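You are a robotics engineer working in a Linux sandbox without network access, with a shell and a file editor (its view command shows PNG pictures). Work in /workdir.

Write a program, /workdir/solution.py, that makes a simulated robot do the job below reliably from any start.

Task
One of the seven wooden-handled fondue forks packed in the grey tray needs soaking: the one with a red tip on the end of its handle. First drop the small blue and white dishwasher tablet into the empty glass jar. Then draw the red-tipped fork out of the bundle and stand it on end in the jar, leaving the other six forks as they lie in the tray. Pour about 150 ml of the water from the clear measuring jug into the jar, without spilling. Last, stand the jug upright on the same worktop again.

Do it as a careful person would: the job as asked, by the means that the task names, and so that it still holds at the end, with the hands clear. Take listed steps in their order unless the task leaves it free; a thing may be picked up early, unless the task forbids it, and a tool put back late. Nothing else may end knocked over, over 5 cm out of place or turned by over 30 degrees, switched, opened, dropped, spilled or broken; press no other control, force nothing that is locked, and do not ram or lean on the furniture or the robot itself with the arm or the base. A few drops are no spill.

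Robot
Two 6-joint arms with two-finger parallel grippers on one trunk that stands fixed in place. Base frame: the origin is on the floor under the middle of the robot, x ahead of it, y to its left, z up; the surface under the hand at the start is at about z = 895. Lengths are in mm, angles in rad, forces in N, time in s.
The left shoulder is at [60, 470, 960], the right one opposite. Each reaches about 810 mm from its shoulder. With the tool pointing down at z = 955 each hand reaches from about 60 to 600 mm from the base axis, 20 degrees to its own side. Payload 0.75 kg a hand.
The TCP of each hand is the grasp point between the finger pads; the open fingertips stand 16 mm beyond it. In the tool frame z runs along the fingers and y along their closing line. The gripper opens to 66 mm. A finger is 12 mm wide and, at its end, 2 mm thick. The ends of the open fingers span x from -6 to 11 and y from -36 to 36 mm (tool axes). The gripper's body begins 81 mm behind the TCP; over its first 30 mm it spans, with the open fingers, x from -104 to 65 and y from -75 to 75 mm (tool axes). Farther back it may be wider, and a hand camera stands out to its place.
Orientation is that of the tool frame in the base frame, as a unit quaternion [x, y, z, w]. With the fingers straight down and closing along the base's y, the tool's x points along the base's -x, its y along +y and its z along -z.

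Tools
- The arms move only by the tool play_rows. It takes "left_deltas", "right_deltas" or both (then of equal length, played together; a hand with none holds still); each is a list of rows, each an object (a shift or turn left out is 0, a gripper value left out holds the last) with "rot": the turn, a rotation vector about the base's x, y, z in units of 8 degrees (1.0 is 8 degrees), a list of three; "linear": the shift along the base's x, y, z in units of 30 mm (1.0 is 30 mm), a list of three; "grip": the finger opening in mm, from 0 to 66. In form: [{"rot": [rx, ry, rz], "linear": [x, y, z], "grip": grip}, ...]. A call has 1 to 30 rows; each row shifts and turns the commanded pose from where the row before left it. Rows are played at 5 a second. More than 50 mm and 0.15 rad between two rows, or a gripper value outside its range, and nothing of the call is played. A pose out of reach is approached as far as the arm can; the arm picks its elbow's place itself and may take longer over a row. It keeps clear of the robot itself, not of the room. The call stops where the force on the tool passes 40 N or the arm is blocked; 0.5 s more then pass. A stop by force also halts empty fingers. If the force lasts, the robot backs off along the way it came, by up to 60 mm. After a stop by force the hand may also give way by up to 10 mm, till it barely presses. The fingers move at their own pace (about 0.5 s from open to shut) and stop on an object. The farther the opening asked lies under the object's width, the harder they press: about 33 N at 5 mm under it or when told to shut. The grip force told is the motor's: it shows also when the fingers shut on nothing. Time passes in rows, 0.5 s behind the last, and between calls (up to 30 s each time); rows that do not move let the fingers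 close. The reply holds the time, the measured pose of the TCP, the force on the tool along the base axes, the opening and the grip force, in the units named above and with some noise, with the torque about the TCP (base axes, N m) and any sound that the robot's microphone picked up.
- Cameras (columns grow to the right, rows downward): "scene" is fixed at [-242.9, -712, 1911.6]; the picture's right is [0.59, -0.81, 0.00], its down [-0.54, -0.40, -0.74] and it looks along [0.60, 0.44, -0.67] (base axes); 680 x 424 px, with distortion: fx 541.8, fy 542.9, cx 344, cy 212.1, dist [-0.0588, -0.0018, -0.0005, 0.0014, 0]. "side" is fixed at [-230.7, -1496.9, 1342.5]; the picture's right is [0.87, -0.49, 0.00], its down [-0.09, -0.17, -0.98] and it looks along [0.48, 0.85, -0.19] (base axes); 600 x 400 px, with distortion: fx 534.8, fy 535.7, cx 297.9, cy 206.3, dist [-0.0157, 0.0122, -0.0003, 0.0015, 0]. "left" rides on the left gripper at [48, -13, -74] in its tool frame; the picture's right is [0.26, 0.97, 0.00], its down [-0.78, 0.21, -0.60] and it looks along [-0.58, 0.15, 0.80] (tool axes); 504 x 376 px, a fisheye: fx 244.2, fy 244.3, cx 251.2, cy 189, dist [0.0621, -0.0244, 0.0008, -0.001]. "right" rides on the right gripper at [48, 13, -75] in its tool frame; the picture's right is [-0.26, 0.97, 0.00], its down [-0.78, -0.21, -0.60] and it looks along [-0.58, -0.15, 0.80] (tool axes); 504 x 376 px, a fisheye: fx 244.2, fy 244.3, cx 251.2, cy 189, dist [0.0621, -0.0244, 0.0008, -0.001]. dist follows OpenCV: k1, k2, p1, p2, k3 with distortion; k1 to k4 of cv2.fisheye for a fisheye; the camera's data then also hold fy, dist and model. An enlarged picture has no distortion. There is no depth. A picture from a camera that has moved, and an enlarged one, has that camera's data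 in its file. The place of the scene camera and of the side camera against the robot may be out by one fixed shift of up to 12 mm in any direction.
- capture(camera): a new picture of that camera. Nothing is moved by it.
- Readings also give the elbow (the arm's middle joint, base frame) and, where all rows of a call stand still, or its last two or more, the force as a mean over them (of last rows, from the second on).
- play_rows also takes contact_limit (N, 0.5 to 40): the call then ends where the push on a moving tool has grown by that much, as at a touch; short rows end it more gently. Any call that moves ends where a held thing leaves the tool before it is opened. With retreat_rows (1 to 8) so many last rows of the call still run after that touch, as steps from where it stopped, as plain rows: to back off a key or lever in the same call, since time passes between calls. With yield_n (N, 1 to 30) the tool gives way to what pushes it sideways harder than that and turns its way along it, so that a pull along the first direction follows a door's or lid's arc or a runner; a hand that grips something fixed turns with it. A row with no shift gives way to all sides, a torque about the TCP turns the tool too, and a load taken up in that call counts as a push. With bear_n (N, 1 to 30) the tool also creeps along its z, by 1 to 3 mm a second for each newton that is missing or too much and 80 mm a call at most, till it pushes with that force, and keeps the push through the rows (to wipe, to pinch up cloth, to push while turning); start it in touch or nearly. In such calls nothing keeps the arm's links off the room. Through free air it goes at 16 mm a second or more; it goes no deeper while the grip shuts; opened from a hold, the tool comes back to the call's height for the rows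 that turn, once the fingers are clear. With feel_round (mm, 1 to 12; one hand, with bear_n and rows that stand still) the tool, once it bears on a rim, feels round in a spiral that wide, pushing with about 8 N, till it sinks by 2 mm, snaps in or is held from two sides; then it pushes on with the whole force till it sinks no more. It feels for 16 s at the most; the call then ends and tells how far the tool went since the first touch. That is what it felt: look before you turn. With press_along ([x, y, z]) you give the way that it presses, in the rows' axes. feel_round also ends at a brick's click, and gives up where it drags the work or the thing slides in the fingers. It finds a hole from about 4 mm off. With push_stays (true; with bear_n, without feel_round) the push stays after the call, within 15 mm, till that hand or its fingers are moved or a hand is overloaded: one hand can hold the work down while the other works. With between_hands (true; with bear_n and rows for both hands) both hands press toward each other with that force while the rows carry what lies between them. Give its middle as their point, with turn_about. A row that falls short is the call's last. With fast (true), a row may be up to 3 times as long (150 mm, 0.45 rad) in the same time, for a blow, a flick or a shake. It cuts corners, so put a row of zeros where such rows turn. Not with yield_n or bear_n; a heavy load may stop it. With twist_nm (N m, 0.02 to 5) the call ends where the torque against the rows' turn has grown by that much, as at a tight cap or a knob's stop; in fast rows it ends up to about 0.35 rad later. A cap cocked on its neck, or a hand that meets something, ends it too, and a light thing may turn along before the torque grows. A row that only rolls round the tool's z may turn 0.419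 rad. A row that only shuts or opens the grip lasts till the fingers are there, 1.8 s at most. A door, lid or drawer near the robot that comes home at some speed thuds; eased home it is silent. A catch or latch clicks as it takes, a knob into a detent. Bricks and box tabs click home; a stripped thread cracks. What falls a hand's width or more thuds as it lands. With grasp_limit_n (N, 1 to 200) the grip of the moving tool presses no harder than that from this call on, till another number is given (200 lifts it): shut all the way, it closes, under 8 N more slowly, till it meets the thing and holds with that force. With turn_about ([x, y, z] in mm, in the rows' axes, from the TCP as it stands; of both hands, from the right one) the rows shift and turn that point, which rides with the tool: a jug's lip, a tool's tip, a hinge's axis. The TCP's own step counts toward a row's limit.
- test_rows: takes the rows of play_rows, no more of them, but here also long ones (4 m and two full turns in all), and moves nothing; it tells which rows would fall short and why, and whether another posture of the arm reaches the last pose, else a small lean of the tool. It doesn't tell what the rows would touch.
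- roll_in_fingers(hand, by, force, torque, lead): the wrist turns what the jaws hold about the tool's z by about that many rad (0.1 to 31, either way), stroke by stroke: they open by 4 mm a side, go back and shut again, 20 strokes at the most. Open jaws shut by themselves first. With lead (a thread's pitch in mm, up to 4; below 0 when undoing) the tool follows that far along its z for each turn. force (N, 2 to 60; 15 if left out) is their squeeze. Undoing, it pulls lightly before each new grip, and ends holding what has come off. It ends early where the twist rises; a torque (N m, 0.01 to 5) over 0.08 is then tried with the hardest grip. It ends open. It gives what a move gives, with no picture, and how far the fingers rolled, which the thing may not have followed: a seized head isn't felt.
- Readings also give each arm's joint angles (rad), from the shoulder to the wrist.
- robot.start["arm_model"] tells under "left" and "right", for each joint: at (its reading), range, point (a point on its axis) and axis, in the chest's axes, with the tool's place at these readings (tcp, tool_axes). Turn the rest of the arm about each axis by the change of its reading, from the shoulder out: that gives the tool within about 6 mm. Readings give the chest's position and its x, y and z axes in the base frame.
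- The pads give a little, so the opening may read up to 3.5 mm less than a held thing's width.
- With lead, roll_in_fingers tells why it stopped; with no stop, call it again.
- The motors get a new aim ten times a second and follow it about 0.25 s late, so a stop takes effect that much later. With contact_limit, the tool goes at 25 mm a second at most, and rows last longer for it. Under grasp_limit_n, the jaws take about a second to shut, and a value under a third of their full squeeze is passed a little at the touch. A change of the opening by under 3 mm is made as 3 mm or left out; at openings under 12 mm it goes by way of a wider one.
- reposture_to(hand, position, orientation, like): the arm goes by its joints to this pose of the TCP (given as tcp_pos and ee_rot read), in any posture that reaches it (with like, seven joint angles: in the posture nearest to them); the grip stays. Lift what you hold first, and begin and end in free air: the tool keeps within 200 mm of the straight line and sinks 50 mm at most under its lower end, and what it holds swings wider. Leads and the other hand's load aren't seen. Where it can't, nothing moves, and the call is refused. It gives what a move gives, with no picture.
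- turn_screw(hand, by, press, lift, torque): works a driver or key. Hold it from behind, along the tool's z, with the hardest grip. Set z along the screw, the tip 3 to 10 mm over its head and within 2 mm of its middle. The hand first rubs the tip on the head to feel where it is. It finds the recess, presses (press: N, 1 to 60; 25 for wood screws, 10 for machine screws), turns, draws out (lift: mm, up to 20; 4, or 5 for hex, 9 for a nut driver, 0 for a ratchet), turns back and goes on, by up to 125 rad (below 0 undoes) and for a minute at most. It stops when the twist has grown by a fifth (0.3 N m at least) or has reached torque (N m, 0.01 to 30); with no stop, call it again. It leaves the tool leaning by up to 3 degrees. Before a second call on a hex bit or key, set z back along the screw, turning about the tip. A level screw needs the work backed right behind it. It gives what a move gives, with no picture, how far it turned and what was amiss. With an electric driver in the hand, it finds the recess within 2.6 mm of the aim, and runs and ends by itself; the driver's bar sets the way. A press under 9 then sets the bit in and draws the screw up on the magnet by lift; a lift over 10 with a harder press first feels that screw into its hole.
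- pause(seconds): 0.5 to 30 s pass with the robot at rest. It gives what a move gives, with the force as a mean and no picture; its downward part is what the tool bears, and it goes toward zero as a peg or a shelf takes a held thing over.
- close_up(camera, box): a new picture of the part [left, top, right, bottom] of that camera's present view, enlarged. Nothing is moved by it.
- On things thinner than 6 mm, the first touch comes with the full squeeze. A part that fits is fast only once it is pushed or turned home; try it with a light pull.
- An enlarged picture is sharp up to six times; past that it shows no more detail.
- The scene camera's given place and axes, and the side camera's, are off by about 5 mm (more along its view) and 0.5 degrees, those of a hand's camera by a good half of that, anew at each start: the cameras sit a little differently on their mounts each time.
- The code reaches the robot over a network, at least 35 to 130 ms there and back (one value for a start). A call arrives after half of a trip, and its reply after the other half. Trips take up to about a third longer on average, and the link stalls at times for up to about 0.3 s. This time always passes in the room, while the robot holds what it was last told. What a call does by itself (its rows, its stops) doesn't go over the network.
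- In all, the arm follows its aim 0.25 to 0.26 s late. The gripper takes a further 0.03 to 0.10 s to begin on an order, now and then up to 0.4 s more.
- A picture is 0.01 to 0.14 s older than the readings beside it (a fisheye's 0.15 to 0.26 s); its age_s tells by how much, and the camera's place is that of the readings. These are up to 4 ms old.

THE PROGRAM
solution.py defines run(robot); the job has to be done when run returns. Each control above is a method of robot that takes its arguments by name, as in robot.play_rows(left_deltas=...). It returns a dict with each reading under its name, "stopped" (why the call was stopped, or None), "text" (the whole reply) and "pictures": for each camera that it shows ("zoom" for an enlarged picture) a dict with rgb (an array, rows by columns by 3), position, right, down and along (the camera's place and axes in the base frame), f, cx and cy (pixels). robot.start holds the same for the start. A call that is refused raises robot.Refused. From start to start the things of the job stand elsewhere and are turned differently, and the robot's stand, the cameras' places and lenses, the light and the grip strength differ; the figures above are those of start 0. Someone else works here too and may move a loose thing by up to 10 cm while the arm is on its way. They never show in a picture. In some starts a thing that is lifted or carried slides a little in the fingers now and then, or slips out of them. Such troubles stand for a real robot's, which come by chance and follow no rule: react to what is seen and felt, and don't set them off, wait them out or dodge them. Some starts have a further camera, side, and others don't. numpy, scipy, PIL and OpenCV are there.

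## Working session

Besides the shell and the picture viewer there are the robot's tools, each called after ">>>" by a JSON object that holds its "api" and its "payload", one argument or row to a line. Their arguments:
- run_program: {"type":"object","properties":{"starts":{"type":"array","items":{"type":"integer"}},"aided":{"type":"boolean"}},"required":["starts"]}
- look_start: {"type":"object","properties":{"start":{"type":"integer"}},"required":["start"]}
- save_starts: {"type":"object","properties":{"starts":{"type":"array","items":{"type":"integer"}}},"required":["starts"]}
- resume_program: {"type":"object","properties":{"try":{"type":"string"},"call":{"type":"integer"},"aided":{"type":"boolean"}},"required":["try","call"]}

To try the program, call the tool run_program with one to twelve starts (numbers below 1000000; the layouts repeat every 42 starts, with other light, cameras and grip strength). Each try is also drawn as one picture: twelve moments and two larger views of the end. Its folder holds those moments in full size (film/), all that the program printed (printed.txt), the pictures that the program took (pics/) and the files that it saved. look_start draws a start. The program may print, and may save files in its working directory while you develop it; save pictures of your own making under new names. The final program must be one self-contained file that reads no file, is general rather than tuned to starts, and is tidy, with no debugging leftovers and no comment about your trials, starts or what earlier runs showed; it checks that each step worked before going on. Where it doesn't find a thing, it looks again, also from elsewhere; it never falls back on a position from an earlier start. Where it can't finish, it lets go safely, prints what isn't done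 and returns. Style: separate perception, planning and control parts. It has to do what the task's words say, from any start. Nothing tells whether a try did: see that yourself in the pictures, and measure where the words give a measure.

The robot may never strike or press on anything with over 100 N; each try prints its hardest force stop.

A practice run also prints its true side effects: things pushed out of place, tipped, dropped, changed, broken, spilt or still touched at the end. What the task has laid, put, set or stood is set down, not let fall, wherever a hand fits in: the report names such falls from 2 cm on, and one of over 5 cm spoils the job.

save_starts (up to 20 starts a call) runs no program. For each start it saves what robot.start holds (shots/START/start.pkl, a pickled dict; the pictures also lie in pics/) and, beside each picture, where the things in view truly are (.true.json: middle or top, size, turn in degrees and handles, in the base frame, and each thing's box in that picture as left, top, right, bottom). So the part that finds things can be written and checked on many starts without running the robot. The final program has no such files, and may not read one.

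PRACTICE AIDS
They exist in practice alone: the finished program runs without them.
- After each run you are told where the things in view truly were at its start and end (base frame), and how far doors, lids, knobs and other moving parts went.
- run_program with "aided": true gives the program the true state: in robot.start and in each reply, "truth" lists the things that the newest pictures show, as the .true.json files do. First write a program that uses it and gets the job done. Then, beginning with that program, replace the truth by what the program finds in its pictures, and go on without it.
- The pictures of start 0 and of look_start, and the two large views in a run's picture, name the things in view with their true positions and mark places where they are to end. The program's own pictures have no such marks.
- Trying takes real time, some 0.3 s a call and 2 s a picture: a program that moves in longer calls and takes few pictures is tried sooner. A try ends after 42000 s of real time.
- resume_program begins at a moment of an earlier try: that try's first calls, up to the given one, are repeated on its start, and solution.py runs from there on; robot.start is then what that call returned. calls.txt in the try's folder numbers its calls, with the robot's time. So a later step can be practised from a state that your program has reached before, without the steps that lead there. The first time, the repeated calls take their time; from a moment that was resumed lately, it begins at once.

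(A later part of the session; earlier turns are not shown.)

View /tmp/m.png

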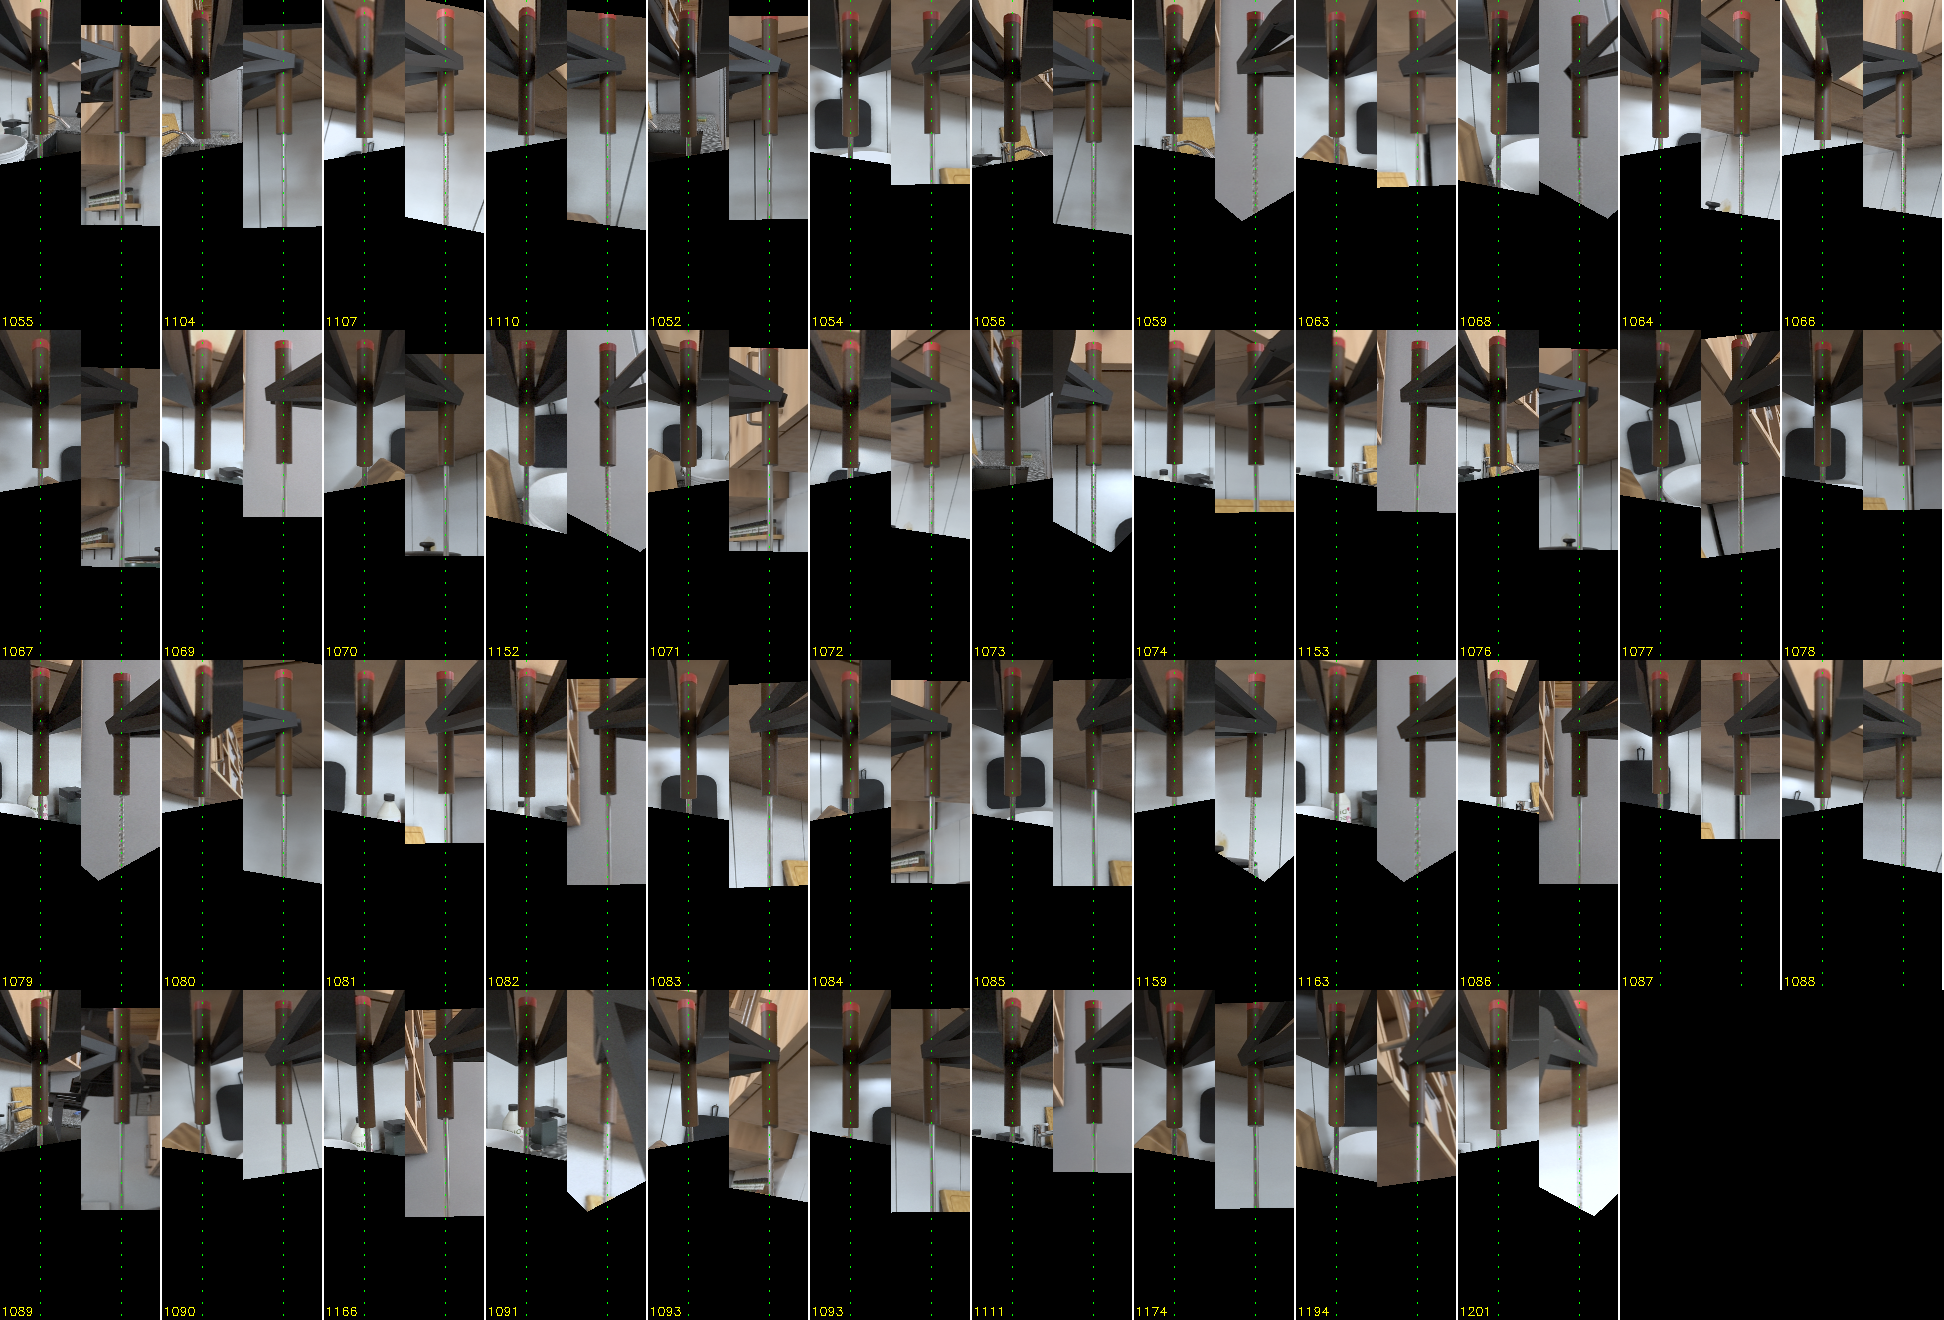

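```bash
cd /workdir && wc -l parts/* && cat dev/build.sh && ls runs | tail -8
```

```text
   266 parts/a_geometry.py
    83 parts/b_outline.py
   210 parts/c_worktop.py
   440 parts/d_things.py
    64 parts/e_water.py
   186 parts/f_space.py
   390 parts/g_plans.py
    56 parts/h_posts.py
   185 parts/m_arm.py
   123 parts/n_eyes.py
   490 parts/p_job.py
  2493 total
#!/bin/bash
cd /workdir; cat parts/*.py "$@" > solution.py; python3 -m py_compile solution.py && wc -l solution.py
047_start1166
048_start1090
049_start1091
049_start1093
049_start1111
049_start1174
049_start1194
049_start1201
```

```bash
cd /workdir && cat parts/p_job.py
```

```text
# ======================================================================================
# Control: the job, step by step
# ======================================================================================

WANTED = 150.0  # ml to pour
JAR_SLACK, JUG_SLACK = 15.0, 25.0  # by how much less it may seem to be, as seen in the jar and as missed in the jug
ATTEMPTS = 8
MOVED = 12.0  # a thing farther than this from where it was seen has been moved


class Load:
    """What a hand holds: the tool in its frame, the opening that lets it go, where it may be set down, and its shape."""

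    def __init__(self, arm, grasp, opening, place, body):
        self.arm, self.opening, self.place, self.body = arm, opening, place, body
        self.grasp = self.first_grasp = grasp

    @property
    def pose(self):
        return self.arm.pose @ inverse(self.grasp)


def need(value, trouble):
    if value is None:
        raise Trouble(trouble)
    return value


class Job:
    def __init__(self, robot):
        self.arms = [Arm(robot, side) for side in ("right", "left")]
        self.eyes = Eyes(robot, self.arms)
        self.scene = None
        self.tablet_dropped = False
        self.stood = None  # how the fork was last known to stand in the jar
        self.home, self.restagings = None, 0  # where the jug stood before it was first lifted, and how often it was set elsewhere
        self.doubted = []  # where a glance has missed the jug; if a whole look finds it there again, that holds
        self.full = self.water = None  # ml in the jug, before any pouring and now
        self.levels, self.pours = [], 0  # the water levels seen since the last pouring, and how many pourings there were
        self.last_looks = []  # pictures from near by of how the last step ended
        self.chosen = None  # the arm and the grasp of the present attempt

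    @property
    def load(self):
        return next((arm.load for arm in self.arms if arm.load), None)

    # ---- moving

    @staticmethod
    def go(arm, route, speed, turn_speed, grip=None):
        """Follow a free way. The joints' friction can pass for a push, so after one stop it goes on slowly."""
        trouble = f"the {arm.side} arm finds no free way"
        try:
            arm.follow(need(route(), trouble), speed, turn_speed, grip)
        except Stopped as stop:
            print("Going on slowly:", stop)  #DBG
            arm.follow(need(route(), trouble), speed / 3, turn_speed / 3, grip)

    def travel(self, arm, goal, opening, grip=None):
        """Go to joint angles or a pose."""
        q, space = goal if goal.ndim == 1 else arm.kinematics.solve(goal), self.scene.space(arm, opening, arm.held)
        if np.isnan(q).any() or space.clearance(arm.q[None])[0] < -5:
            raise Trouble(f"the {arm.side} arm cannot set out")
        self.go(arm, lambda: space.joint_route(arm.q, q), *((120, 0.45) if arm.load else (180, 0.55)), grip)

    def park(self, arm):
        q = Eyes.posture(arm, *Eyes.PARK)
        if np.abs(q - arm.q).max() > 0.1:
            self.travel(arm, q, arm.opening)
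        if arm.opening < 60:
            arm.grip(66)

    def carry_jug(self, goal):
        load = self.load
        self.go(load.arm, lambda: carrying_route(self.scene, load.arm, load.grasp, load.pose, goal), 80, 0.35)

    def pick_up(self, load, least, most):
        """Shut the fingers and lift; the opening has to stay between least and most."""
        arm, start = load.arm, load.arm.pose
        if not least < arm.grip(0) < most:
            print("      missed", arm.opening)  #DBG
            self.back_off(arm, load.opening, start)
            raise Trouble("the fingers missed their hold")
        arm.load, arm.holding = load, True
        seq = [arm.opening]  #DBG
        for height, speed in ((22, 30), (LIFT, 60)):
            arm.straight(shifted(start, height * Z), speed)
            seq.append(arm.opening); height > 30 and print("      opening", seq)  #DBG
            if not least < arm.opening < most:
                print("      opening", seq)  #DBG
                self.lower(start @ inverse(load.grasp))
                raise Trouble("the hold did not bear")

    def let_go(self, opening):
        arm = self.load.arm
        arm.load, arm.holding = None, False
        arm.grip(opening)

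    def back_off(self, arm, opening, T):
        """Open the fingers and draw them out from round a thing, by way of the pose in which they lie free of it."""
        arm.grip(opening)
        arm.settle(T, 3, 3)
        arm.straight(withdrawn(T, 30), speed=40)
        arm.settle(withdrawn(T, 65), 8)

    def lower(self, place):
        """Bring the load down on a place under it, let go and back off."""
        load, arm = self.load, self.load.arm
        short = arm.creep(place @ load.grasp, -Z, 7, 8)
        print("   put down", place[:2, 3].round(), round(short, 1))  #DBG
        self.let_go(load.opening)
        slid = np.clip(arm.pose[2, 3] - (place @ load.first_grasp)[2, 3], 0, 25 * (load.body is JUG_BALLS))
        self.back_off(arm, load.opening, shifted(arm.pose, -slid * Z))

    def bring_jug_back(self, exactly):
        """Carry the jug to over a free place near its own; returns that place."""
        scene, load = self.scene, self.load
        for load.grasp in (load.grasp, load.first_grasp):
            place = plan_setting_down(scene, load.arm, load.grasp, load.opening, load.place, exactly)
            if place is not None:
                scene.jug = place
                self.carry_jug(shifted(place, LIFT * Z))
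                return place
        raise Trouble("there is no room for the jug")

    def put_down(self, exactly=False):
        """Set what is held on its place, or the jug near it, and back off."""
        load, arm, place = self.load, self.load.arm, self.load.place
        self.park(self.scene.other(arm))
        if arm.burdened:
            place, grasp = self.bring_jug_back(exactly), self.jug_in_fingers(arm)
            if grasp is not None and askew(grasp, load.grasp) > 15 * DEG:
                load.grasp = grasp
                place = self.bring_jug_back(exactly)
        else:
            self.travel(arm, shifted(place, LIFT * Z) @ load.grasp, arm.opening)
        near = shifted(place, 35 * Z) @ load.grasp
        arm.straight(near)
        arm.settle(near, 3, 2)
        self.lower(place)

    def clear_hands(self):
        """From wherever a step broke off: draw the hands out, put down what is held, and park."""
        for arm in self.arms:
            arm.holding = False
            arm.wait(0.5)
            if arm.load and arm.opening < arm.EMPTY:
                self.let_go(arm.opening)
            space = self.scene.space(arm, arm.opening, arm.held, without=["other arm"])
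            for _ in range(6):
                out = shifted(arm.pose, 30 * Z) if arm.load else withdrawn(arm.pose, 30)
                if space.clearance(arm.q[None])[0] > 8 or ease(arm.kinematics, arm.kinematics.solve(out)) < 0.05:
                    break
                arm.straight(out, speed=40)
        if self.load:
            self.put_down()
        for arm in self.arms:
            self.park(arm)

    def recover(self):
        for _ in range(2):
            try:
                return self.clear_hands()
            except Trouble as mishap:
                print(f"While clearing the hands: {mishap}.")
        return self.clear_hands()

    # ---- looking

    def take_in(self, cameras):
        """Make the scene anew from pictures of the whole worktop; tells what is not to be seen, if anything."""
        covers = [Cover(camera) for camera in cameras]
        jar, jug = find_vessels(cameras, covers)
        if jar is None:
            return "the jar or the jug"
        in_jar = tablet_in(jar, cameras)
        tablet = None if self.tablet_dropped else find_tablet(cameras, jar, 0.6 if in_jar is None else 0.8)
        fork = find_fork(cameras)
        stood = standing_fork(jar, cameras, fork, self.stood)
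        self.stood = self.stood if stood is None else stood
        scene = self.scene = Scene(self.arms, *covered_cells(covers, Room.CELL), tablet, fork, jar, jug)
        scene.tablet_in_jar, scene.fork_in_jar = in_jar, stood
        self.tablet_dropped = self.tablet_dropped or (tablet is None and in_jar is not None)
        self.levels += jug_levels(jug, cameras)
        self.water = jug_volume(np.median(self.levels)) if self.levels else self.water
        print("   found", [None if T is None else T[:2, 3].round().tolist() for T in (scene.tablet, scene.fork, jar, jug)], round(yaw_of(jug) / DEG), "in jar", scene.tablet_in_jar is not None, scene.fork_in_jar is not None, "water", self.water and round(self.water))  #DBG
        missing = {"the tablet": tablet is None and not self.tablet_dropped, "the water": self.water is None,
                   "the red-tipped fork": scene.fork is None and scene.fork_in_jar is None}
        return next((name for name, lost in missing.items() if lost), None)

    def tour(self, places):
        """The pictures that both hands take from those of some places that are free."""
        cameras = []
        for arm in self.arms:
            for place in places:
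                q = Eyes.posture(arm, *place)
                if self.scene is None:
                    arm.follow([q])
                elif self.scene.space(arm, 66).clearance(q[None])[0] > 25:
                    self.travel(arm, q, 66)
                cameras += self.eyes.from_hand(arm)
            if self.scene is None:
                arm.follow([Eyes.posture(arm, *place) for place in (Eyes.SURVEY[0], Eyes.PARK)])
            self.park(arm)
        return cameras

    def look_over(self):
        """Find all things, from above and with both hands; where one is missing, from further places too."""
        if self.scene is None:
            cameras = self.eyes.survey()
        else:
            for arm in self.arms:
                self.park(arm)
            cameras = self.eyes.whole_worktop() + self.tour(Eyes.SURVEY)
        cameras, self.last_looks = cameras + self.last_looks, []
        missing = self.take_in(cameras) and self.take_in(cameras + self.tour(Eyes.FURTHER))
        if missing:
            raise Trouble(f"{missing} is nowhere to be seen")

    def post(self, worker, poses, sights, across=None):
        """Bring the free hand to where it can watch the worker at the jar; returns its arm."""
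        q = need(plan_post(self.scene, worker, poses, sights, across), "the jar cannot be watched from anywhere")
        self.travel(self.scene.other(worker), q, 66)
        return self.scene.other(worker)

    def look_at_jar(self, watcher):
        """Find the jar anew; tells how far it is from where it was thought to be."""
        scene, last = self.scene, self.scene.jar
        centre = apply(last, 65 * Z)
        cameras = self.eyes.from_hand(watcher, centre, 100) + self.eyes.from_above(centre, 190)
        scene.jar = need(refind_vessel(jar_outline, last, scene.jug, cameras), "the jar is not to be seen")
        return apart(scene.jar, last)

    # ---- the tablet

    def take_tablet(self):
        tablet = self.scene.tablet
        arm, grasp, width = need(plan_tablet(self.scene), "the tablet is out of reach")
        self.chosen = arm, grasp
        self.travel(arm, shifted(tablet @ grasp, 90 * Z), width + 16, grip=width + 16)
        arm.straight(backed(tablet @ grasp, 60))
        for back in (24, 0):
            cameras = self.eyes.from_hand(arm, tablet[:3, 3], 50)
            tablet = refind_tablet(tablet, cameras)
            if tablet is None:
                self.last_looks = cameras[:1]
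                raise Moved("tablet")
            G = backed(tablet @ grasp, back)
            arm.creep(G, G[:3, 2], 12)
        self.pick_up(Load(arm, grasp, width + 16, tablet, TABLET_BALLS), width - 5, width + 5)

    def drop_tablet(self):
        self.take_tablet()
        scene, arm = self.scene, self.load.arm
        for _ in range(ATTEMPTS):
            self.park(scene.other(arm))
            R = need(plan_drop(scene, arm), "the jar is out of reach")
            poses = drop_poses(scene.jar, R)
            self.travel(arm, poses[0], arm.opening)
            watcher = self.post(arm, poses, poses[:, :3, 3])
            if self.look_at_jar(watcher) > MOVED:
                continue
            over, inside = drop_poses(scene.jar, R)
            arm.creep(inside, -Z, 20, 3)
            if self.look_at_jar(watcher) < 8:
                self.let_go(arm.opening + 9)
                arm.straight(over)
                self.last_looks = self.eyes.from_hand(watcher, apply(scene.jar, 30 * Z), 70)[-1:]
                return
            arm.straight(over)
        raise Trouble("the jar does not stay in its place")

    # ---- the fork

    def take_fork(self, holds):
        fork = self.scene.fork
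        arm, grasp = self.chosen = need(plan_fork(self.scene, holds), "the fork is out of reach")
        self.travel(arm, fork_poses(fork, grasp)[0], FORK_OPENING, grip=FORK_OPENING)
        for stage in ("over", "down", "shut"):
            cameras = self.eyes.from_hand(arm, apply(fork, 40 * Z), 60)
            seen = refind_fork(fork, cameras)
            if seen is None or apart(seen, fork) > (MOVED if stage == "over" else 5) or seen[:3, 2] @ fork[:3, 2] < 0.98:
                self.last_looks = cameras[:1]
                raise Moved("fork")
            print("   fork", stage, arm.side, round(np.arccos(grasp[2, 2]) / DEG), (difference(arm.pose, seen @ grasp)[:3] @ seen[:3, :3]).round(1), round(apart(seen, fork), 1)) if stage == "shut" else None  #DBG
            fork = seen
            _, over, G = fork_poses(fork, grasp)
            if stage == "over":
                arm.straight(shifted(over, 14 * Z), speed=40)
                arm.creep(over, -Z, 7, 1.2)
            elif stage == "down" and arm.creep(G, -Z, 5, 1.5) > 4.5:
                raise Trouble("the fingers do not get between the forks")
        self.pick_up(Load(arm, grasp, FORK_OPENING, fork, FORK_BALLS), 5, 13)

    def look_at_fork(self, watcher):
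        """Find how the fork lies in the fingers now."""
        arm, fork = self.load.arm, self.load.pose
        cameras = self.eyes.from_hand(arm, apply(fork, 45 * Z), 60, trim=False)
        cameras += self.eyes.from_hand(watcher, apply(fork, 60 * Z), 80)
        seen = need(held_fork(fork, cameras), "the red tip is not to be seen in the fingers")
        print("   held", (apply(inverse(fork) @ seen, [[0, 0, 0], [0, 0, FORK_LENGTH]]) - [[0, 0, 0], [0, 0, FORK_LENGTH]]).round(1).tolist())  #DBG
        self.load.grasp = inverse(seen) @ arm.pose

    def stand_fork(self):
        scene = self.scene
        holds = footholds(scene)
        self.take_fork(holds)
        arm, load = self.load.arm, self.load
        for _ in range(ATTEMPTS):
            self.park(scene.other(arm))
            score, poses = plan_standing(scene, arm, load.grasp, holds)
            if not np.isfinite(score):
                raise Trouble("the fork cannot be brought over the jar")
            last, forks = scene.jar, poses[:4] @ inverse(load.grasp)
            self.travel(arm, poses[0], 10)
            sights = np.concatenate([apply(fork, np.outer([0, 50, 100], Z)) for fork in forks[[0, 3]]])
            watcher = self.post(arm, poses, sights)
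            self.look_at_fork(watcher)
            if self.look_at_jar(watcher) > MOVED:
                continue
            forks = scene.jar @ inverse(last) @ forks
            entry, mouth, middle = forks[:3] @ load.grasp
            arm.settle(entry, 2.5)
            arm.straight(mouth, speed=40)
            arm.straight(middle, speed=40)
            arm.settle(middle, 3, 2)
            self.look_at_fork(watcher)
            if in_mouth(scene.jar, load.pose):
                break
            arm.straight(mouth, speed=40)
            arm.straight(shifted(entry, 20 * Z), speed=40)
        else:
            raise Trouble("the fork does not get into the jar")
        down = forks[3] @ load.grasp
        arm.straight(shifted(down, 12 * Z), speed=30)
        arm.creep(down, -Z, 6, 2.5)
        print("   down", difference(arm.pose, down)[:3].round(1), "prongs", (apply(load.pose, FORK_LENGTH * Z) - scene.jar[:3, 3]).round(1))  #DBG
        self.let_go(FORK_OPENING)
        scene.fork_in_jar = self.stood = inverse(scene.jar) @ down @ inverse(load.grasp)
        arm.grip(44)
        arm.straight(backed(down, 45), speed=40)
        self.park(arm)
        self.last_looks = self.eyes.from_hand(watcher)

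    # ---- the jug

    def take_jug(self, arm, grasp, opening, place):
        scene, self.chosen = self.scene, (arm, grasp)
        G, centre = scene.jug @ grasp, apply(scene.jug, [-25, 0, 70])
        self.travel(arm, withdrawn(G, 65), opening, grip=opening)
        for back, goal in ((65, 30), (30, 0)):
            cameras = self.eyes.from_hand(arm, centre, 100, trim=False) + self.eyes.from_above(centre, 170)
            seen = refind_vessel(jug_body_outline, scene.jug, scene.jar, cameras)
            if (seen is None or apart(seen, scene.jug) > MOVED) and all(apart(scene.jug, T) > 5 for T in self.doubted):
                self.doubted.append(scene.jug)
                scene.jug = scene.jug if seen is None else with_handle(seen, cameras)
                arm.straight(withdrawn(G, 65), speed=40)
                raise Moved("jug")
            arm.creep(withdrawn(G, goal), unit((withdrawn(G, goal) - withdrawn(G, back))[:3, 3]), 12, 2)
        self.pick_up(Load(arm, grasp, opening, place, JUG_BALLS), *((5.5, 13) if by_handle(grasp) else (1.6, 9)))
        self.load.grasp = sagged(grasp)

    def jug_in_fingers(self, watcher):
        """The grasp in which the jug is now seen to be held; or None."""
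        load, centre = self.load, apply(self.load.pose, [-20, 0, 70])
        cameras = self.eyes.from_hand(watcher, centre, 105, trim=watcher is not load.arm)[-1:] + self.eyes.from_above(centre, 130)
        seen = held_jug(load.pose, load.arm.pose, cameras)
        return None if seen is None else inverse(seen) @ load.arm.pose

    def look_at_jug(self, watcher):
        grasp = self.jug_in_fingers(watcher)
        self.load.grasp = self.load.grasp if grasp is None else grasp

    def tip(self, jar, direction, tilt, turn_speed):
        """Turn the jug about its lip to a tilt."""
        arm, now = self.load.arm, np.arccos(self.load.pose[2, 2])
        tilts = np.linspace(now, tilt, int(abs(tilt - now) / 0.05) + 2)[1:]
        arm.follow(arm.joints_along([pouring_pose(jar, direction, t) @ self.load.grasp for t in tilts]), 150, turn_speed)

    def dip(self, direction, watcher):
        """Dip briskly to the tilt at which the jug keeps just what is to stay in it; once more if too little arrives."""
        load, jar, beyond, centre = self.load, self.scene.jar, 2 * DEG, apply(self.scene.jar, 25 * Z)
        for _ in range(2):
            end, self.water = brim_tilt(self.full - WANTED) + beyond, self.full - WANTED
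            self.tip(jar, direction, end, 0.3)
            load.arm.wait(2)
            print("   read tilt %.1f of %.1f" % (np.arccos(load.pose[2, 2]) / DEG, end / DEG), "lip", (apply(load.pose, JUG_LIP) - apply(self.scene.jar, JAR_HEIGHT * Z)).round(1))  #DBG
            self.tip(jar, direction, end - 14 * DEG, 0.5)
            load.arm.wait(1.5)
            poured = jar_volume(jar, self.eyes.from_hand(watcher, centre, 60)[1:] + self.eyes.from_above(centre, 70))
            print("   in the jar", poured and round(poured))  #DBG
            if poured is None or abs(poured - WANTED) > 60:
                return
            self.water, beyond = self.full - poured, end - brim_tilt(self.full - poured)
            if poured > WANTED - JAR_SLACK:
                return

    def pour(self, direction):
        """Bring the lip over the jar, with the free hand watching, till the water is near it; then pour."""
        jar, load, arm = self.scene.jar, self.load, self.load.arm
        ready = brim_tilt(self.water) - 8 * DEG
        self.carry_jug(pouring_pose(jar, direction, 0))
        jugs = np.array([pouring_pose(jar, direction, tilt * DEG) for tilt in (0, 30, 55, 70, 88)])
        sights = apply(jugs[2], [(48, 0, 140), (-48, 0, 140), (43, 0, 0), (-43, 0, 0), (45, 0, 70), (-45, 0, 70)])
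        watcher = self.post(arm, jugs @ load.grasp, sights, direction)
        try:
            for tilt in (0, 30 * DEG, ready - 8 * DEG, ready):
                if tilt:
                    self.tip(jar, direction, tilt, 0.3)
                if tilt in (0, ready) and self.look_at_jar(watcher) > MOVED:
                    raise Moved("jar")
                jar, grasp = self.scene.jar, self.jug_in_fingers(watcher)
                if grasp is None or askew(grasp, load.first_grasp) > 22 * DEG:
                    raise Trouble("the jug does not lie in the fingers as it should")
                load.grasp = grasp
                arm.settle(pouring_pose(jar, direction, tilt) @ grasp, 2.5)
            if np.linalg.norm(apply(load.pose, JUG_LIP) - apply(pouring_pose(jar, direction, ready), JUG_LIP)) > 9:
                raise Trouble("the jug's lip does not come over the jar")
            print("   water %.0f ready %.1f [%d]" % (self.water, ready / DEG, len(self.eyes.robot.log)))  #DBG
            self.full, self.levels, self.pours = self.full or self.water, [], self.pours + 1
            self.dip(direction, watcher)
        finally:
            self.tip(jar, direction, 0, 0.4)
            self.look_at_jug(watcher)

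    def fill_jar(self):
        """Pour, or else first set the jug where its handle can be taken from the side."""
        scene = self.scene
        self.home = scene.jug if self.home is None else self.home
        restaging, pour = plan_jug(scene, self.restagings)
        if restaging:
            print("   restage", restaging[0].side, restaging[1][:3, 3].round(), restaging[3][:2, 3].round(), round(yaw_of(restaging[3]) / DEG))  #DBG
            self.take_jug(*restaging)
            self.restagings += 1
            self.look_at_jug(restaging.arm)
        elif pour:
            print("   pour", pour.arm.side, pour.grasp[:3, 3].round(), round(pour.direction / DEG), round(pour.worth, 1))  #DBG
            self.take_jug(pour.arm, pour.grasp, HANDLE_OPENING, self.home)
            self.look_at_jug(pour.arm)
            self.pour(pour.direction)
        else:
            raise Trouble("the jug is out of reach")
        self.put_down(exactly=bool(restaging))

    # ---- the whole

    def still_to_do(self):
        """The steps whose outcome has not been seen, in their order, each with its words."""
        steps = [(self.tablet_dropped, self.drop_tablet, "dropping the tablet into the jar"),
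                 (self.scene and self.scene.fork_in_jar is not None, self.stand_fork, "standing the fork in the jar"),
                 (self.pours > 1 or (self.pours and self.full - self.water > WANTED - JUG_SLACK), self.fill_jar, "pouring the water")]
        return [(step, words) for done, step, words in steps if not done]

    def carry_out(self):
        """After each step, and after each mishap, look at everything and go on from what is seen."""
        tried, failures = Counter(), defaultdict(list)
        self.look_over()
        while self.still_to_do():
            step, words = self.still_to_do()[0]
            tried[words] += 1
            if tried[words] > ATTEMPTS:
                raise Trouble(f"{words} did not succeed")
            print("==", step.__name__, "[%d]" % len(self.eyes.robot.log))  #DBG
            self.scene.failures, self.chosen = failures[words], None
            try:
                step()
            except Trouble as mishap:
                print(f"While {words}: {mishap}.")
                print("   at [%d]" % len(self.eyes.robot.log))  #DBG
                if self.chosen and (tried[words] > 1 or not isinstance(mishap, Moved)):
                    failures[words].append(self.chosen)
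                self.recover()
            self.look_over()


def run(robot):
    job = Job(robot)
    try:
        job.carry_out()
        print(f"Done: the tablet and the fork are in the jar, with about {job.full - job.water:.0f} ml of water.")
    except (Trouble, robot.Refused) as trouble:
        undone = [words for _, words in job.still_to_do()]
        print(f"Given up: {trouble}. Not done: {'; '.join(undone) or 'the last check'}.")
        try:
            if job.scene:
                job.recover()
        except (Trouble, robot.Refused) as trouble:
            print(f"The hands could not be cleared either: {trouble}.")
```

```bash
cd /workdir && cat parts/c_worktop.py parts/b_outline.py
```

```text
# ======================================================================================
# Perception: the worktop's speckle as a ruler for every camera
# ======================================================================================

TOP = 895.0  # height of the worktop
MAP_FROM, MAP_SIZE = np.array([160, -700]), (760, 1360)  # one cell a millimetre


def on_top(xy, height=0.0):
    xy = np.asarray(xy, float)[..., :2]
    return np.concatenate([xy, np.full(xy.shape[:-1] + (1,), TOP + height)], -1)


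def map_cells(step):
    x, y = [MAP_FROM[k] + (np.arange(MAP_SIZE[k] // step) + 0.5) * step - 0.5 for k in (0, 1)]
    return np.stack(np.meshgrid(x, y, indexing="ij"), -1)


def blur(image, sigma):
    return cv2.GaussianBlur(np.asarray(image, np.float32), (0, 0), sigma)


class TopView:
    """A picture laid out on the plane of the worktop."""

    def __init__(self, camera):
        cells = on_top(map_cells(4))
        pixels = camera.project(cells).astype(np.float32)
        seen = camera.sees(pixels) & ((cells - camera.position) @ camera.T[:3, 2] > 0)
        J = np.stack([np.gradient(pixels, axis=0), np.gradient(pixels, axis=1)], -1).astype(float) / 4
        total, area = (J ** 2).sum((-1, -2)), np.abs(np.linalg.det(J))
        detail = np.sqrt(np.maximum(total - np.sqrt(np.maximum(total ** 2 - 4 * area ** 2, 0)), 0) / 2) * seen
        size = MAP_SIZE[::-1]
        self.detail = cv2.resize(detail.astype(np.float32), size, interpolation=cv2.INTER_NEAREST)  # pixels per mm
        self.rgb = cv2.remap(camera.rgb, cv2.resize(pixels, size), None, cv2.INTER_LINEAR)
        grey = np.log(self.rgb.mean(-1, dtype=np.float32) + 12)
        self.speckle = np.clip(blur(grey, 1.0) - blur(grey, 5.0), -0.6, 0.6)
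        slope = np.array(np.gradient(self.speckle))
        gx, gy = slope / np.maximum(np.hypot(*slope) / 0.12, 1)
        xx, xy, yy = blur(gx * gx, 4), blur(gx * gy, 4), blur(gy * gy, 4)
        grain = np.sqrt(np.maximum((xx + yy) / 2 - np.hypot((xx - yy) / 2, xy), 0))  # blind to straight edges
        self.grainy = (grain > 0.02) & (self.detail > 0.25)
        self.bare = (grain > 0.03) & (self.detail > 0.25)  # no glass in between


class Cover:
    """Where a picture shows the worktop's speckle, where that is surely the open worktop, and where something pale dims it."""

    def __init__(self, camera):
        view = TopView(camera)
        colour = blur(view.rgb, 3.5)
        tint, light = np.ptp(colour, axis=-1) / (colour.max(-1) + 1e-3), colour.max(-1)
        self.eye, self.bare = camera.position, view.bare
        self.open = cv2.morphologyEx((view.bare & (tint < 0.2) & (light < 160)).astype(np.uint8), cv2.MORPH_OPEN, np.ones((11, 11))) > 0
        self.veiled = (tint < 0.25) & (light > 60) & (view.detail > 0.25) & ~view.bare


def white_balance(cameras):
    """The gains that make the worktop a middle grey in these pictures."""
    colours = [blur(view.rgb, 4)[view.bare][::20].copy() for view in map(TopView, cameras)]
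    return (100 / np.median(np.concatenate(colours + [np.full((1, 3), 100)]), 0)).astype(np.float32)


def covered_cells(covers, step):
    """The worktop's front edge, and the cells of the map in which no picture shows the open worktop."""
    bare = np.any([cover.open for cover in covers], 0)
    share = bare.mean(1)
    front = MAP_FROM[0] + 3 + np.argmax(share > 0.4 * share.max())
    covered = cv2.resize(bare.astype(np.float32), None, fx=1 / step, fy=1 / step, interpolation=cv2.INTER_AREA) < 0.5
    return front, ndimage.binary_opening(covered, np.ones((2, 2)))


class Worktop:
    """A map of the speckle, against which a camera's true pose is found."""

    PATCH = 15

    def __init__(self, cameras):
        self.sum, self.weight = np.zeros(MAP_SIZE, np.float32), np.zeros(MAP_SIZE, np.float32)
        for camera in cameras:
            self.add(camera)

    def add(self, camera, weight=1.0):
        view = TopView(camera)
        inner = cv2.distanceTransform(view.grainy.astype(np.uint8), cv2.DIST_L2, 3)
        weight = weight * np.clip(inner / 6 - 0.5, 0, 1) * np.minimum(view.detail, 1) ** 2
        self.sum += weight * view.speckle
        self.weight += weight
        self.speckle = self.sum / (self.weight + 1e-3)

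    def _matches(self, view, reach, most):
        """Pairs of places, in the view and on the map, with the same speckle."""
        h = self.PATCH
        usable = cv2.blur(view.grainy.astype(np.float32), (2 * h, 2 * h)) > 0.93
        stride = int(np.clip(np.sqrt(usable.sum() / most), 8, 40))
        padded = np.pad(self.speckle, reach + h)
        pairs = []
        for i, j in np.argwhere(usable[h:-h:stride, h:-h:stride]) * stride + h:
            patch = view.speckle[i - h:i + h + 1, j - h:j + h + 1]
            around = padded[i:i + 2 * (reach + h) + 1, j:j + 2 * (reach + h) + 1]
            if around.std() < 0.02:
                continue
            r = cv2.matchTemplate(around + self._dither(around.shape), patch, cv2.TM_CCOEFF_NORMED)
            _, best, _, (b, a) = cv2.minMaxLoc(r)
            if best > 0.5 and 0 < a < 2 * reach and 0 < b < 2 * reach:
                da = (r[a - 1, b] - r[a + 1, b]) / (2 * (r[a - 1, b] + r[a + 1, b]) - 4 * best - 1e-9)
                db = (r[a, b - 1] - r[a, b + 1]) / (2 * (r[a, b - 1] + r[a, b + 1]) - 4 * best - 1e-9)
                pairs.append((i, j, i + a + da - reach, j + b + db - reach))
        pairs = np.array(pairs).reshape(-1, 2, 2) + MAP_FROM
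        return pairs[:, 0], pairs[:, 1]

    @staticmethod
    def _dither(shape):
        """Keeps the correlation defined where the map is blank."""
        return (np.indices(shape).sum(0) % 2).astype(np.float32) * 0.02

    def locate(self, camera, reaches, doubt):
        """Correct the camera's pose, thought to be off by doubt (mm); returns the matched pixels and places."""
        first = camera.T.copy()
        spread = doubt * np.array([1, 1, 1, 0.005, 0.005, 0.005])
        numbers = np.zeros(6)
        for reach in reaches:
            seen, places = self._matches(TopView(camera), reach, 150)
            agree = cv2.findHomography(seen, places, cv2.RANSAC, 4.0 if reach > 15 else 1.5)[1] if len(seen) >= 12 else None
            if agree is None or agree.sum() < 12:
                camera.T = first
                return None
            agree = agree.ravel() > 0
            pixels, places = camera.project(on_top(seen[agree])), on_top(places[agree])
            numbers = optimize.least_squares(
                lambda n: np.r_[2 * (camera.project(places, nudged(first, n * spread)) - pixels).ravel(), n],
                numbers, loss="soft_l1").x
            camera.T = nudged(first, numbers * spread)
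        return pixels, places


def finger_outline(opening):
    """The edges of the two fingers that the hand's camera sees against the room, in the tool frame."""
    edges = [([-1.7, 0, 14], [-11.3, 0, -46]), ([-1.5, 0, 16.1], [7, 0, 16.1]), ([8.8, 2, 14], [21.3, 12.8, -34])]
    return np.concatenate([strokes((np.array(edge) + [0, opening / 2 + 0.5, 0]) * [1, side, 1], 6)
                           for edge in edges for side in (-1, 1)])


def fit_mount(mount, shots):
    """The camera's true pose in the tool frame, from (picture, opening) pairs that show the fingers."""
    cameras = {}
    for shot, opening in shots:
        camera = cameras.setdefault(round(opening / 5), Camera(shot))
        camera.rgb, camera.T, camera.opening = np.maximum(camera.rgb, shot["rgb"]), mount, opening

    def outline(numbers, camera):
        return apply(mount @ inverse(nudged(mount, numbers)), finger_outline(camera.opening))

    spread = [2.5] * 3 + [0.3 * DEG] * 3
    numbers, _ = fit_outline(outline, list(cameras.values()), np.zeros(6), spread, (7, 3, 1.5), depth=1.5)
    return nudged(mount, numbers)


class Calibration:
    """How one arm truly stands, given its readings: joint offsets, the shoulder's place and the camera's mount."""

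    SPREAD = np.r_[np.array([0.8, 0.5, 0.5, 2.2, 1.6, 2.5]) * DEG, [2.5] * 3, [0.3 * DEG] * 3, [0.5] * 3]

    def __init__(self, kinematics, home, mount):
        self.kinematics, self.home, self.seat = kinematics, home, mount
        self.numbers = np.zeros(len(self.SPREAD))
        self.sightings = []  # joint readings, pixels, places on the worktop, camera

    def parts(self, numbers=None):
        """Joint offsets, shift of the shoulder, and camera mount; the tool's place reads about right at home."""
        n = (self.numbers if numbers is None else numbers) * self.SPREAD
        read, true = self.kinematics.forward(np.array([self.home, self.home + n[:6]]))[:, :3, 3]
        return n[:6], read - true + n[6:9], shifted(turned(self.seat, n[9:12], np.array([3.0, 0, 10])), n[12:])

    def camera_pose(self, q, numbers=None):
        offsets, shift, mount = self.parts(numbers)
        return shifted(self.kinematics.forward(q + offsets) @ mount, shift)

    def add(self, q, pixels, places, camera):
        some = np.linspace(0, len(pixels) - 1, min(len(pixels), 40)).astype(int)
        self.sightings.append((q, pixels[some], places[some], camera))

    def misfit(self, numbers, move):
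        errors = [(camera.project(move(places), self.camera_pose(q, numbers)) - pixels).ravel()
                  for q, pixels, places, camera in self.sightings]
        return np.concatenate(errors + [numbers])


def calibrate_together(scene_pose, calibrations):
    """Fit the scene camera's pose and the arms' offsets to the same sightings; returns that pose."""
    spread = np.r_[[9.0] * 3, [0.5 * DEG] * 3]

    def mover(numbers):
        true = nudged(scene_pose, numbers * spread)

        def move(places):
            rays = (places - scene_pose[:3, 3]) @ scene_pose[:3, :3] @ true[:3, :3].T
            return true[:3, 3] + rays * (TOP - true[2, 3]) / rays[:, 2:]
        return move

    def misfit(n):
        move = mover(n[:6])
        return np.concatenate([n[:6]] + [c.misfit(m, move) for c, m in zip(calibrations, np.split(n[6:], 2))])

    fit = optimize.least_squares(misfit, np.zeros(6 + 2 * len(Calibration.SPREAD))).x
    for calibration, numbers in zip(calibrations, np.split(fit[6:], 2)):
        calibration.numbers = numbers
    return nudged(scene_pose, fit[:6] * spread)


# ======================================================================================
# Perception: fitting the outline of a known shape to pictures
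# ======================================================================================


def sample(image, pixels):
    """The picture's values at pixels of any shape (..., 2)."""
    flat = np.asarray(pixels, np.float32).reshape(-1, 2)
    rows = np.resize(flat, (len(flat) // 1024 + 1, 1024, 2))
    values = cv2.remap(image, rows, None, cv2.INTER_LINEAR, borderMode=cv2.BORDER_REPLICATE)
    return values.reshape((-1,) + image.shape[2:])[:len(flat)].reshape(pixels.shape[:-1] + image.shape[2:])


def strokes(points, length=None):
    """A polyline as short straight pieces, shape (n, 2, 3)."""
    points = np.asarray(points, float)
    if length:
        parts = [np.linspace(a, b, max(round(np.linalg.norm(b - a) / length), 1), endpoint=False)
                 for a, b in zip(points, points[1:])]
        points = np.concatenate(parts + [points[-1:]])
    return np.stack([points[:-1], points[1:]], 1)


def edge_evidence(camera, ends, offsets, depth):
    """How much the picture differs between the two sides of each stroke, moved sideways by offsets."""
    tangent = ends[:, 1] - ends[:, 0]
    normal = unit(tangent[:, ::-1] * [1, -1] + 1e-9)
    step = offsets[1] - offsets[0]
    n = max(int(round(depth / step)), 2)
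    across = offsets[0] + (np.arange(len(offsets) + 2 * n - 1) - n + 0.5) * step
    along = np.linspace(0.04, 0.96, 12)
    pixels = (ends[:, None, None, 0] + across[None, :, None, None] * normal[:, None, None]
              + along[None, None, :, None] * tangent[:, None, None])
    values = sample(camera.rgb, pixels).astype(float)
    channels = np.stack([values.mean(-1), values[..., 0] - values[..., 2]], -1)
    floor = np.array([3.0, 3.0]) ** 2
    sums = [np.cumsum(np.pad((channels ** k).mean(2), ((0, 0), (1, 0), (0, 0))), 1) for k in (1, 2)]
    mean, square = [(s[:, n:] - s[:, :-n]) / n for s in sums]
    spread = np.maximum(square - mean ** 2, 0) + floor
    both = (spread[:, n:] + spread[:, :-n]) / 2 + (mean[:, n:] - mean[:, :-n]) ** 2 / 4
    score = (np.log(both) - np.log(spread[:, n:] * spread[:, :-n]) / 2).sum(-1)
    score[~camera.sees(pixels[:, n:-n + 1, 6], 3)] = 0
    return score, normal


def fit_outline(outline, cameras, start, spread, reaches, depth=3.0):
    """Adjust the numbers of a shape till its outline lies on edges in the pictures.

    outline(numbers, camera) gives strokes in space; it is searched for within each of reaches
    (mm) in turn. Returns the numbers and the mean evidence under each picture's strokes.
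    """
    start, spread = np.array(start, float), np.array(spread, float)
    numbers = start.copy()
    for reach in reaches:
        grid = np.linspace(-reach, reach, 2 * int(np.clip(reach * 3, 8, 30)) + 1)
        scores, slopes, owner = [], [], []
        for index, camera in enumerate(cameras):
            space = outline(numbers, camera)
            ends = camera.project(space)
            scale = camera.focal[0] / np.median(np.linalg.norm(space[:, 0] - camera.position, axis=1))
            score, normal = edge_evidence(camera, ends, grid * scale, max(depth * scale, 2.5))
            moved = [camera.project(outline(numbers + 0.01 * d, camera)) - ends for d in np.diag(spread)]
            used = camera.shows(space.mean(1))
            slopes.append((np.einsum("pnek,nk->np", moved, normal) / (0.02 * scale))[used])
            scores.append(np.sqrt(np.maximum(score[used], 0)))
            owner.append(np.full(used.sum(), index))
        score, slope, owner = np.concatenate(scores), np.concatenate(slopes), np.concatenate(owner)
        if len(score) < 4:
            return numbers, np.zeros(len(cameras))
        step, drawn = np.zeros(len(start)), (numbers - start) / spread
        for width in np.repeat(np.geomspace(reach * 0.7, max(reach / 8, 0.5), 6), 4):
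            near = np.exp(-0.5 * ((grid - (slope @ step)[:, None]) / width) ** 2)
            odds = near * np.exp(6 * np.minimum(score, 1.5))
            total = odds.sum(1) + 1e-9
            trust = total / (total + 20 * near.sum(1) + 1e-9) / max(width / 2, 0.5) ** 2
            aim = odds @ grid / total
            step = np.linalg.solve((slope.T * trust) @ slope + np.eye(len(start)), (slope.T * trust) @ aim - drawn)
        numbers = numbers + step * spread
    near = np.abs(grid - (slope @ step)[:, None]) < 0.8
    under = (score * near).max(1)
    return numbers, np.array([under[owner == i].mean() if (owner == i).any() else 0.0 for i in range(len(cameras))])
```

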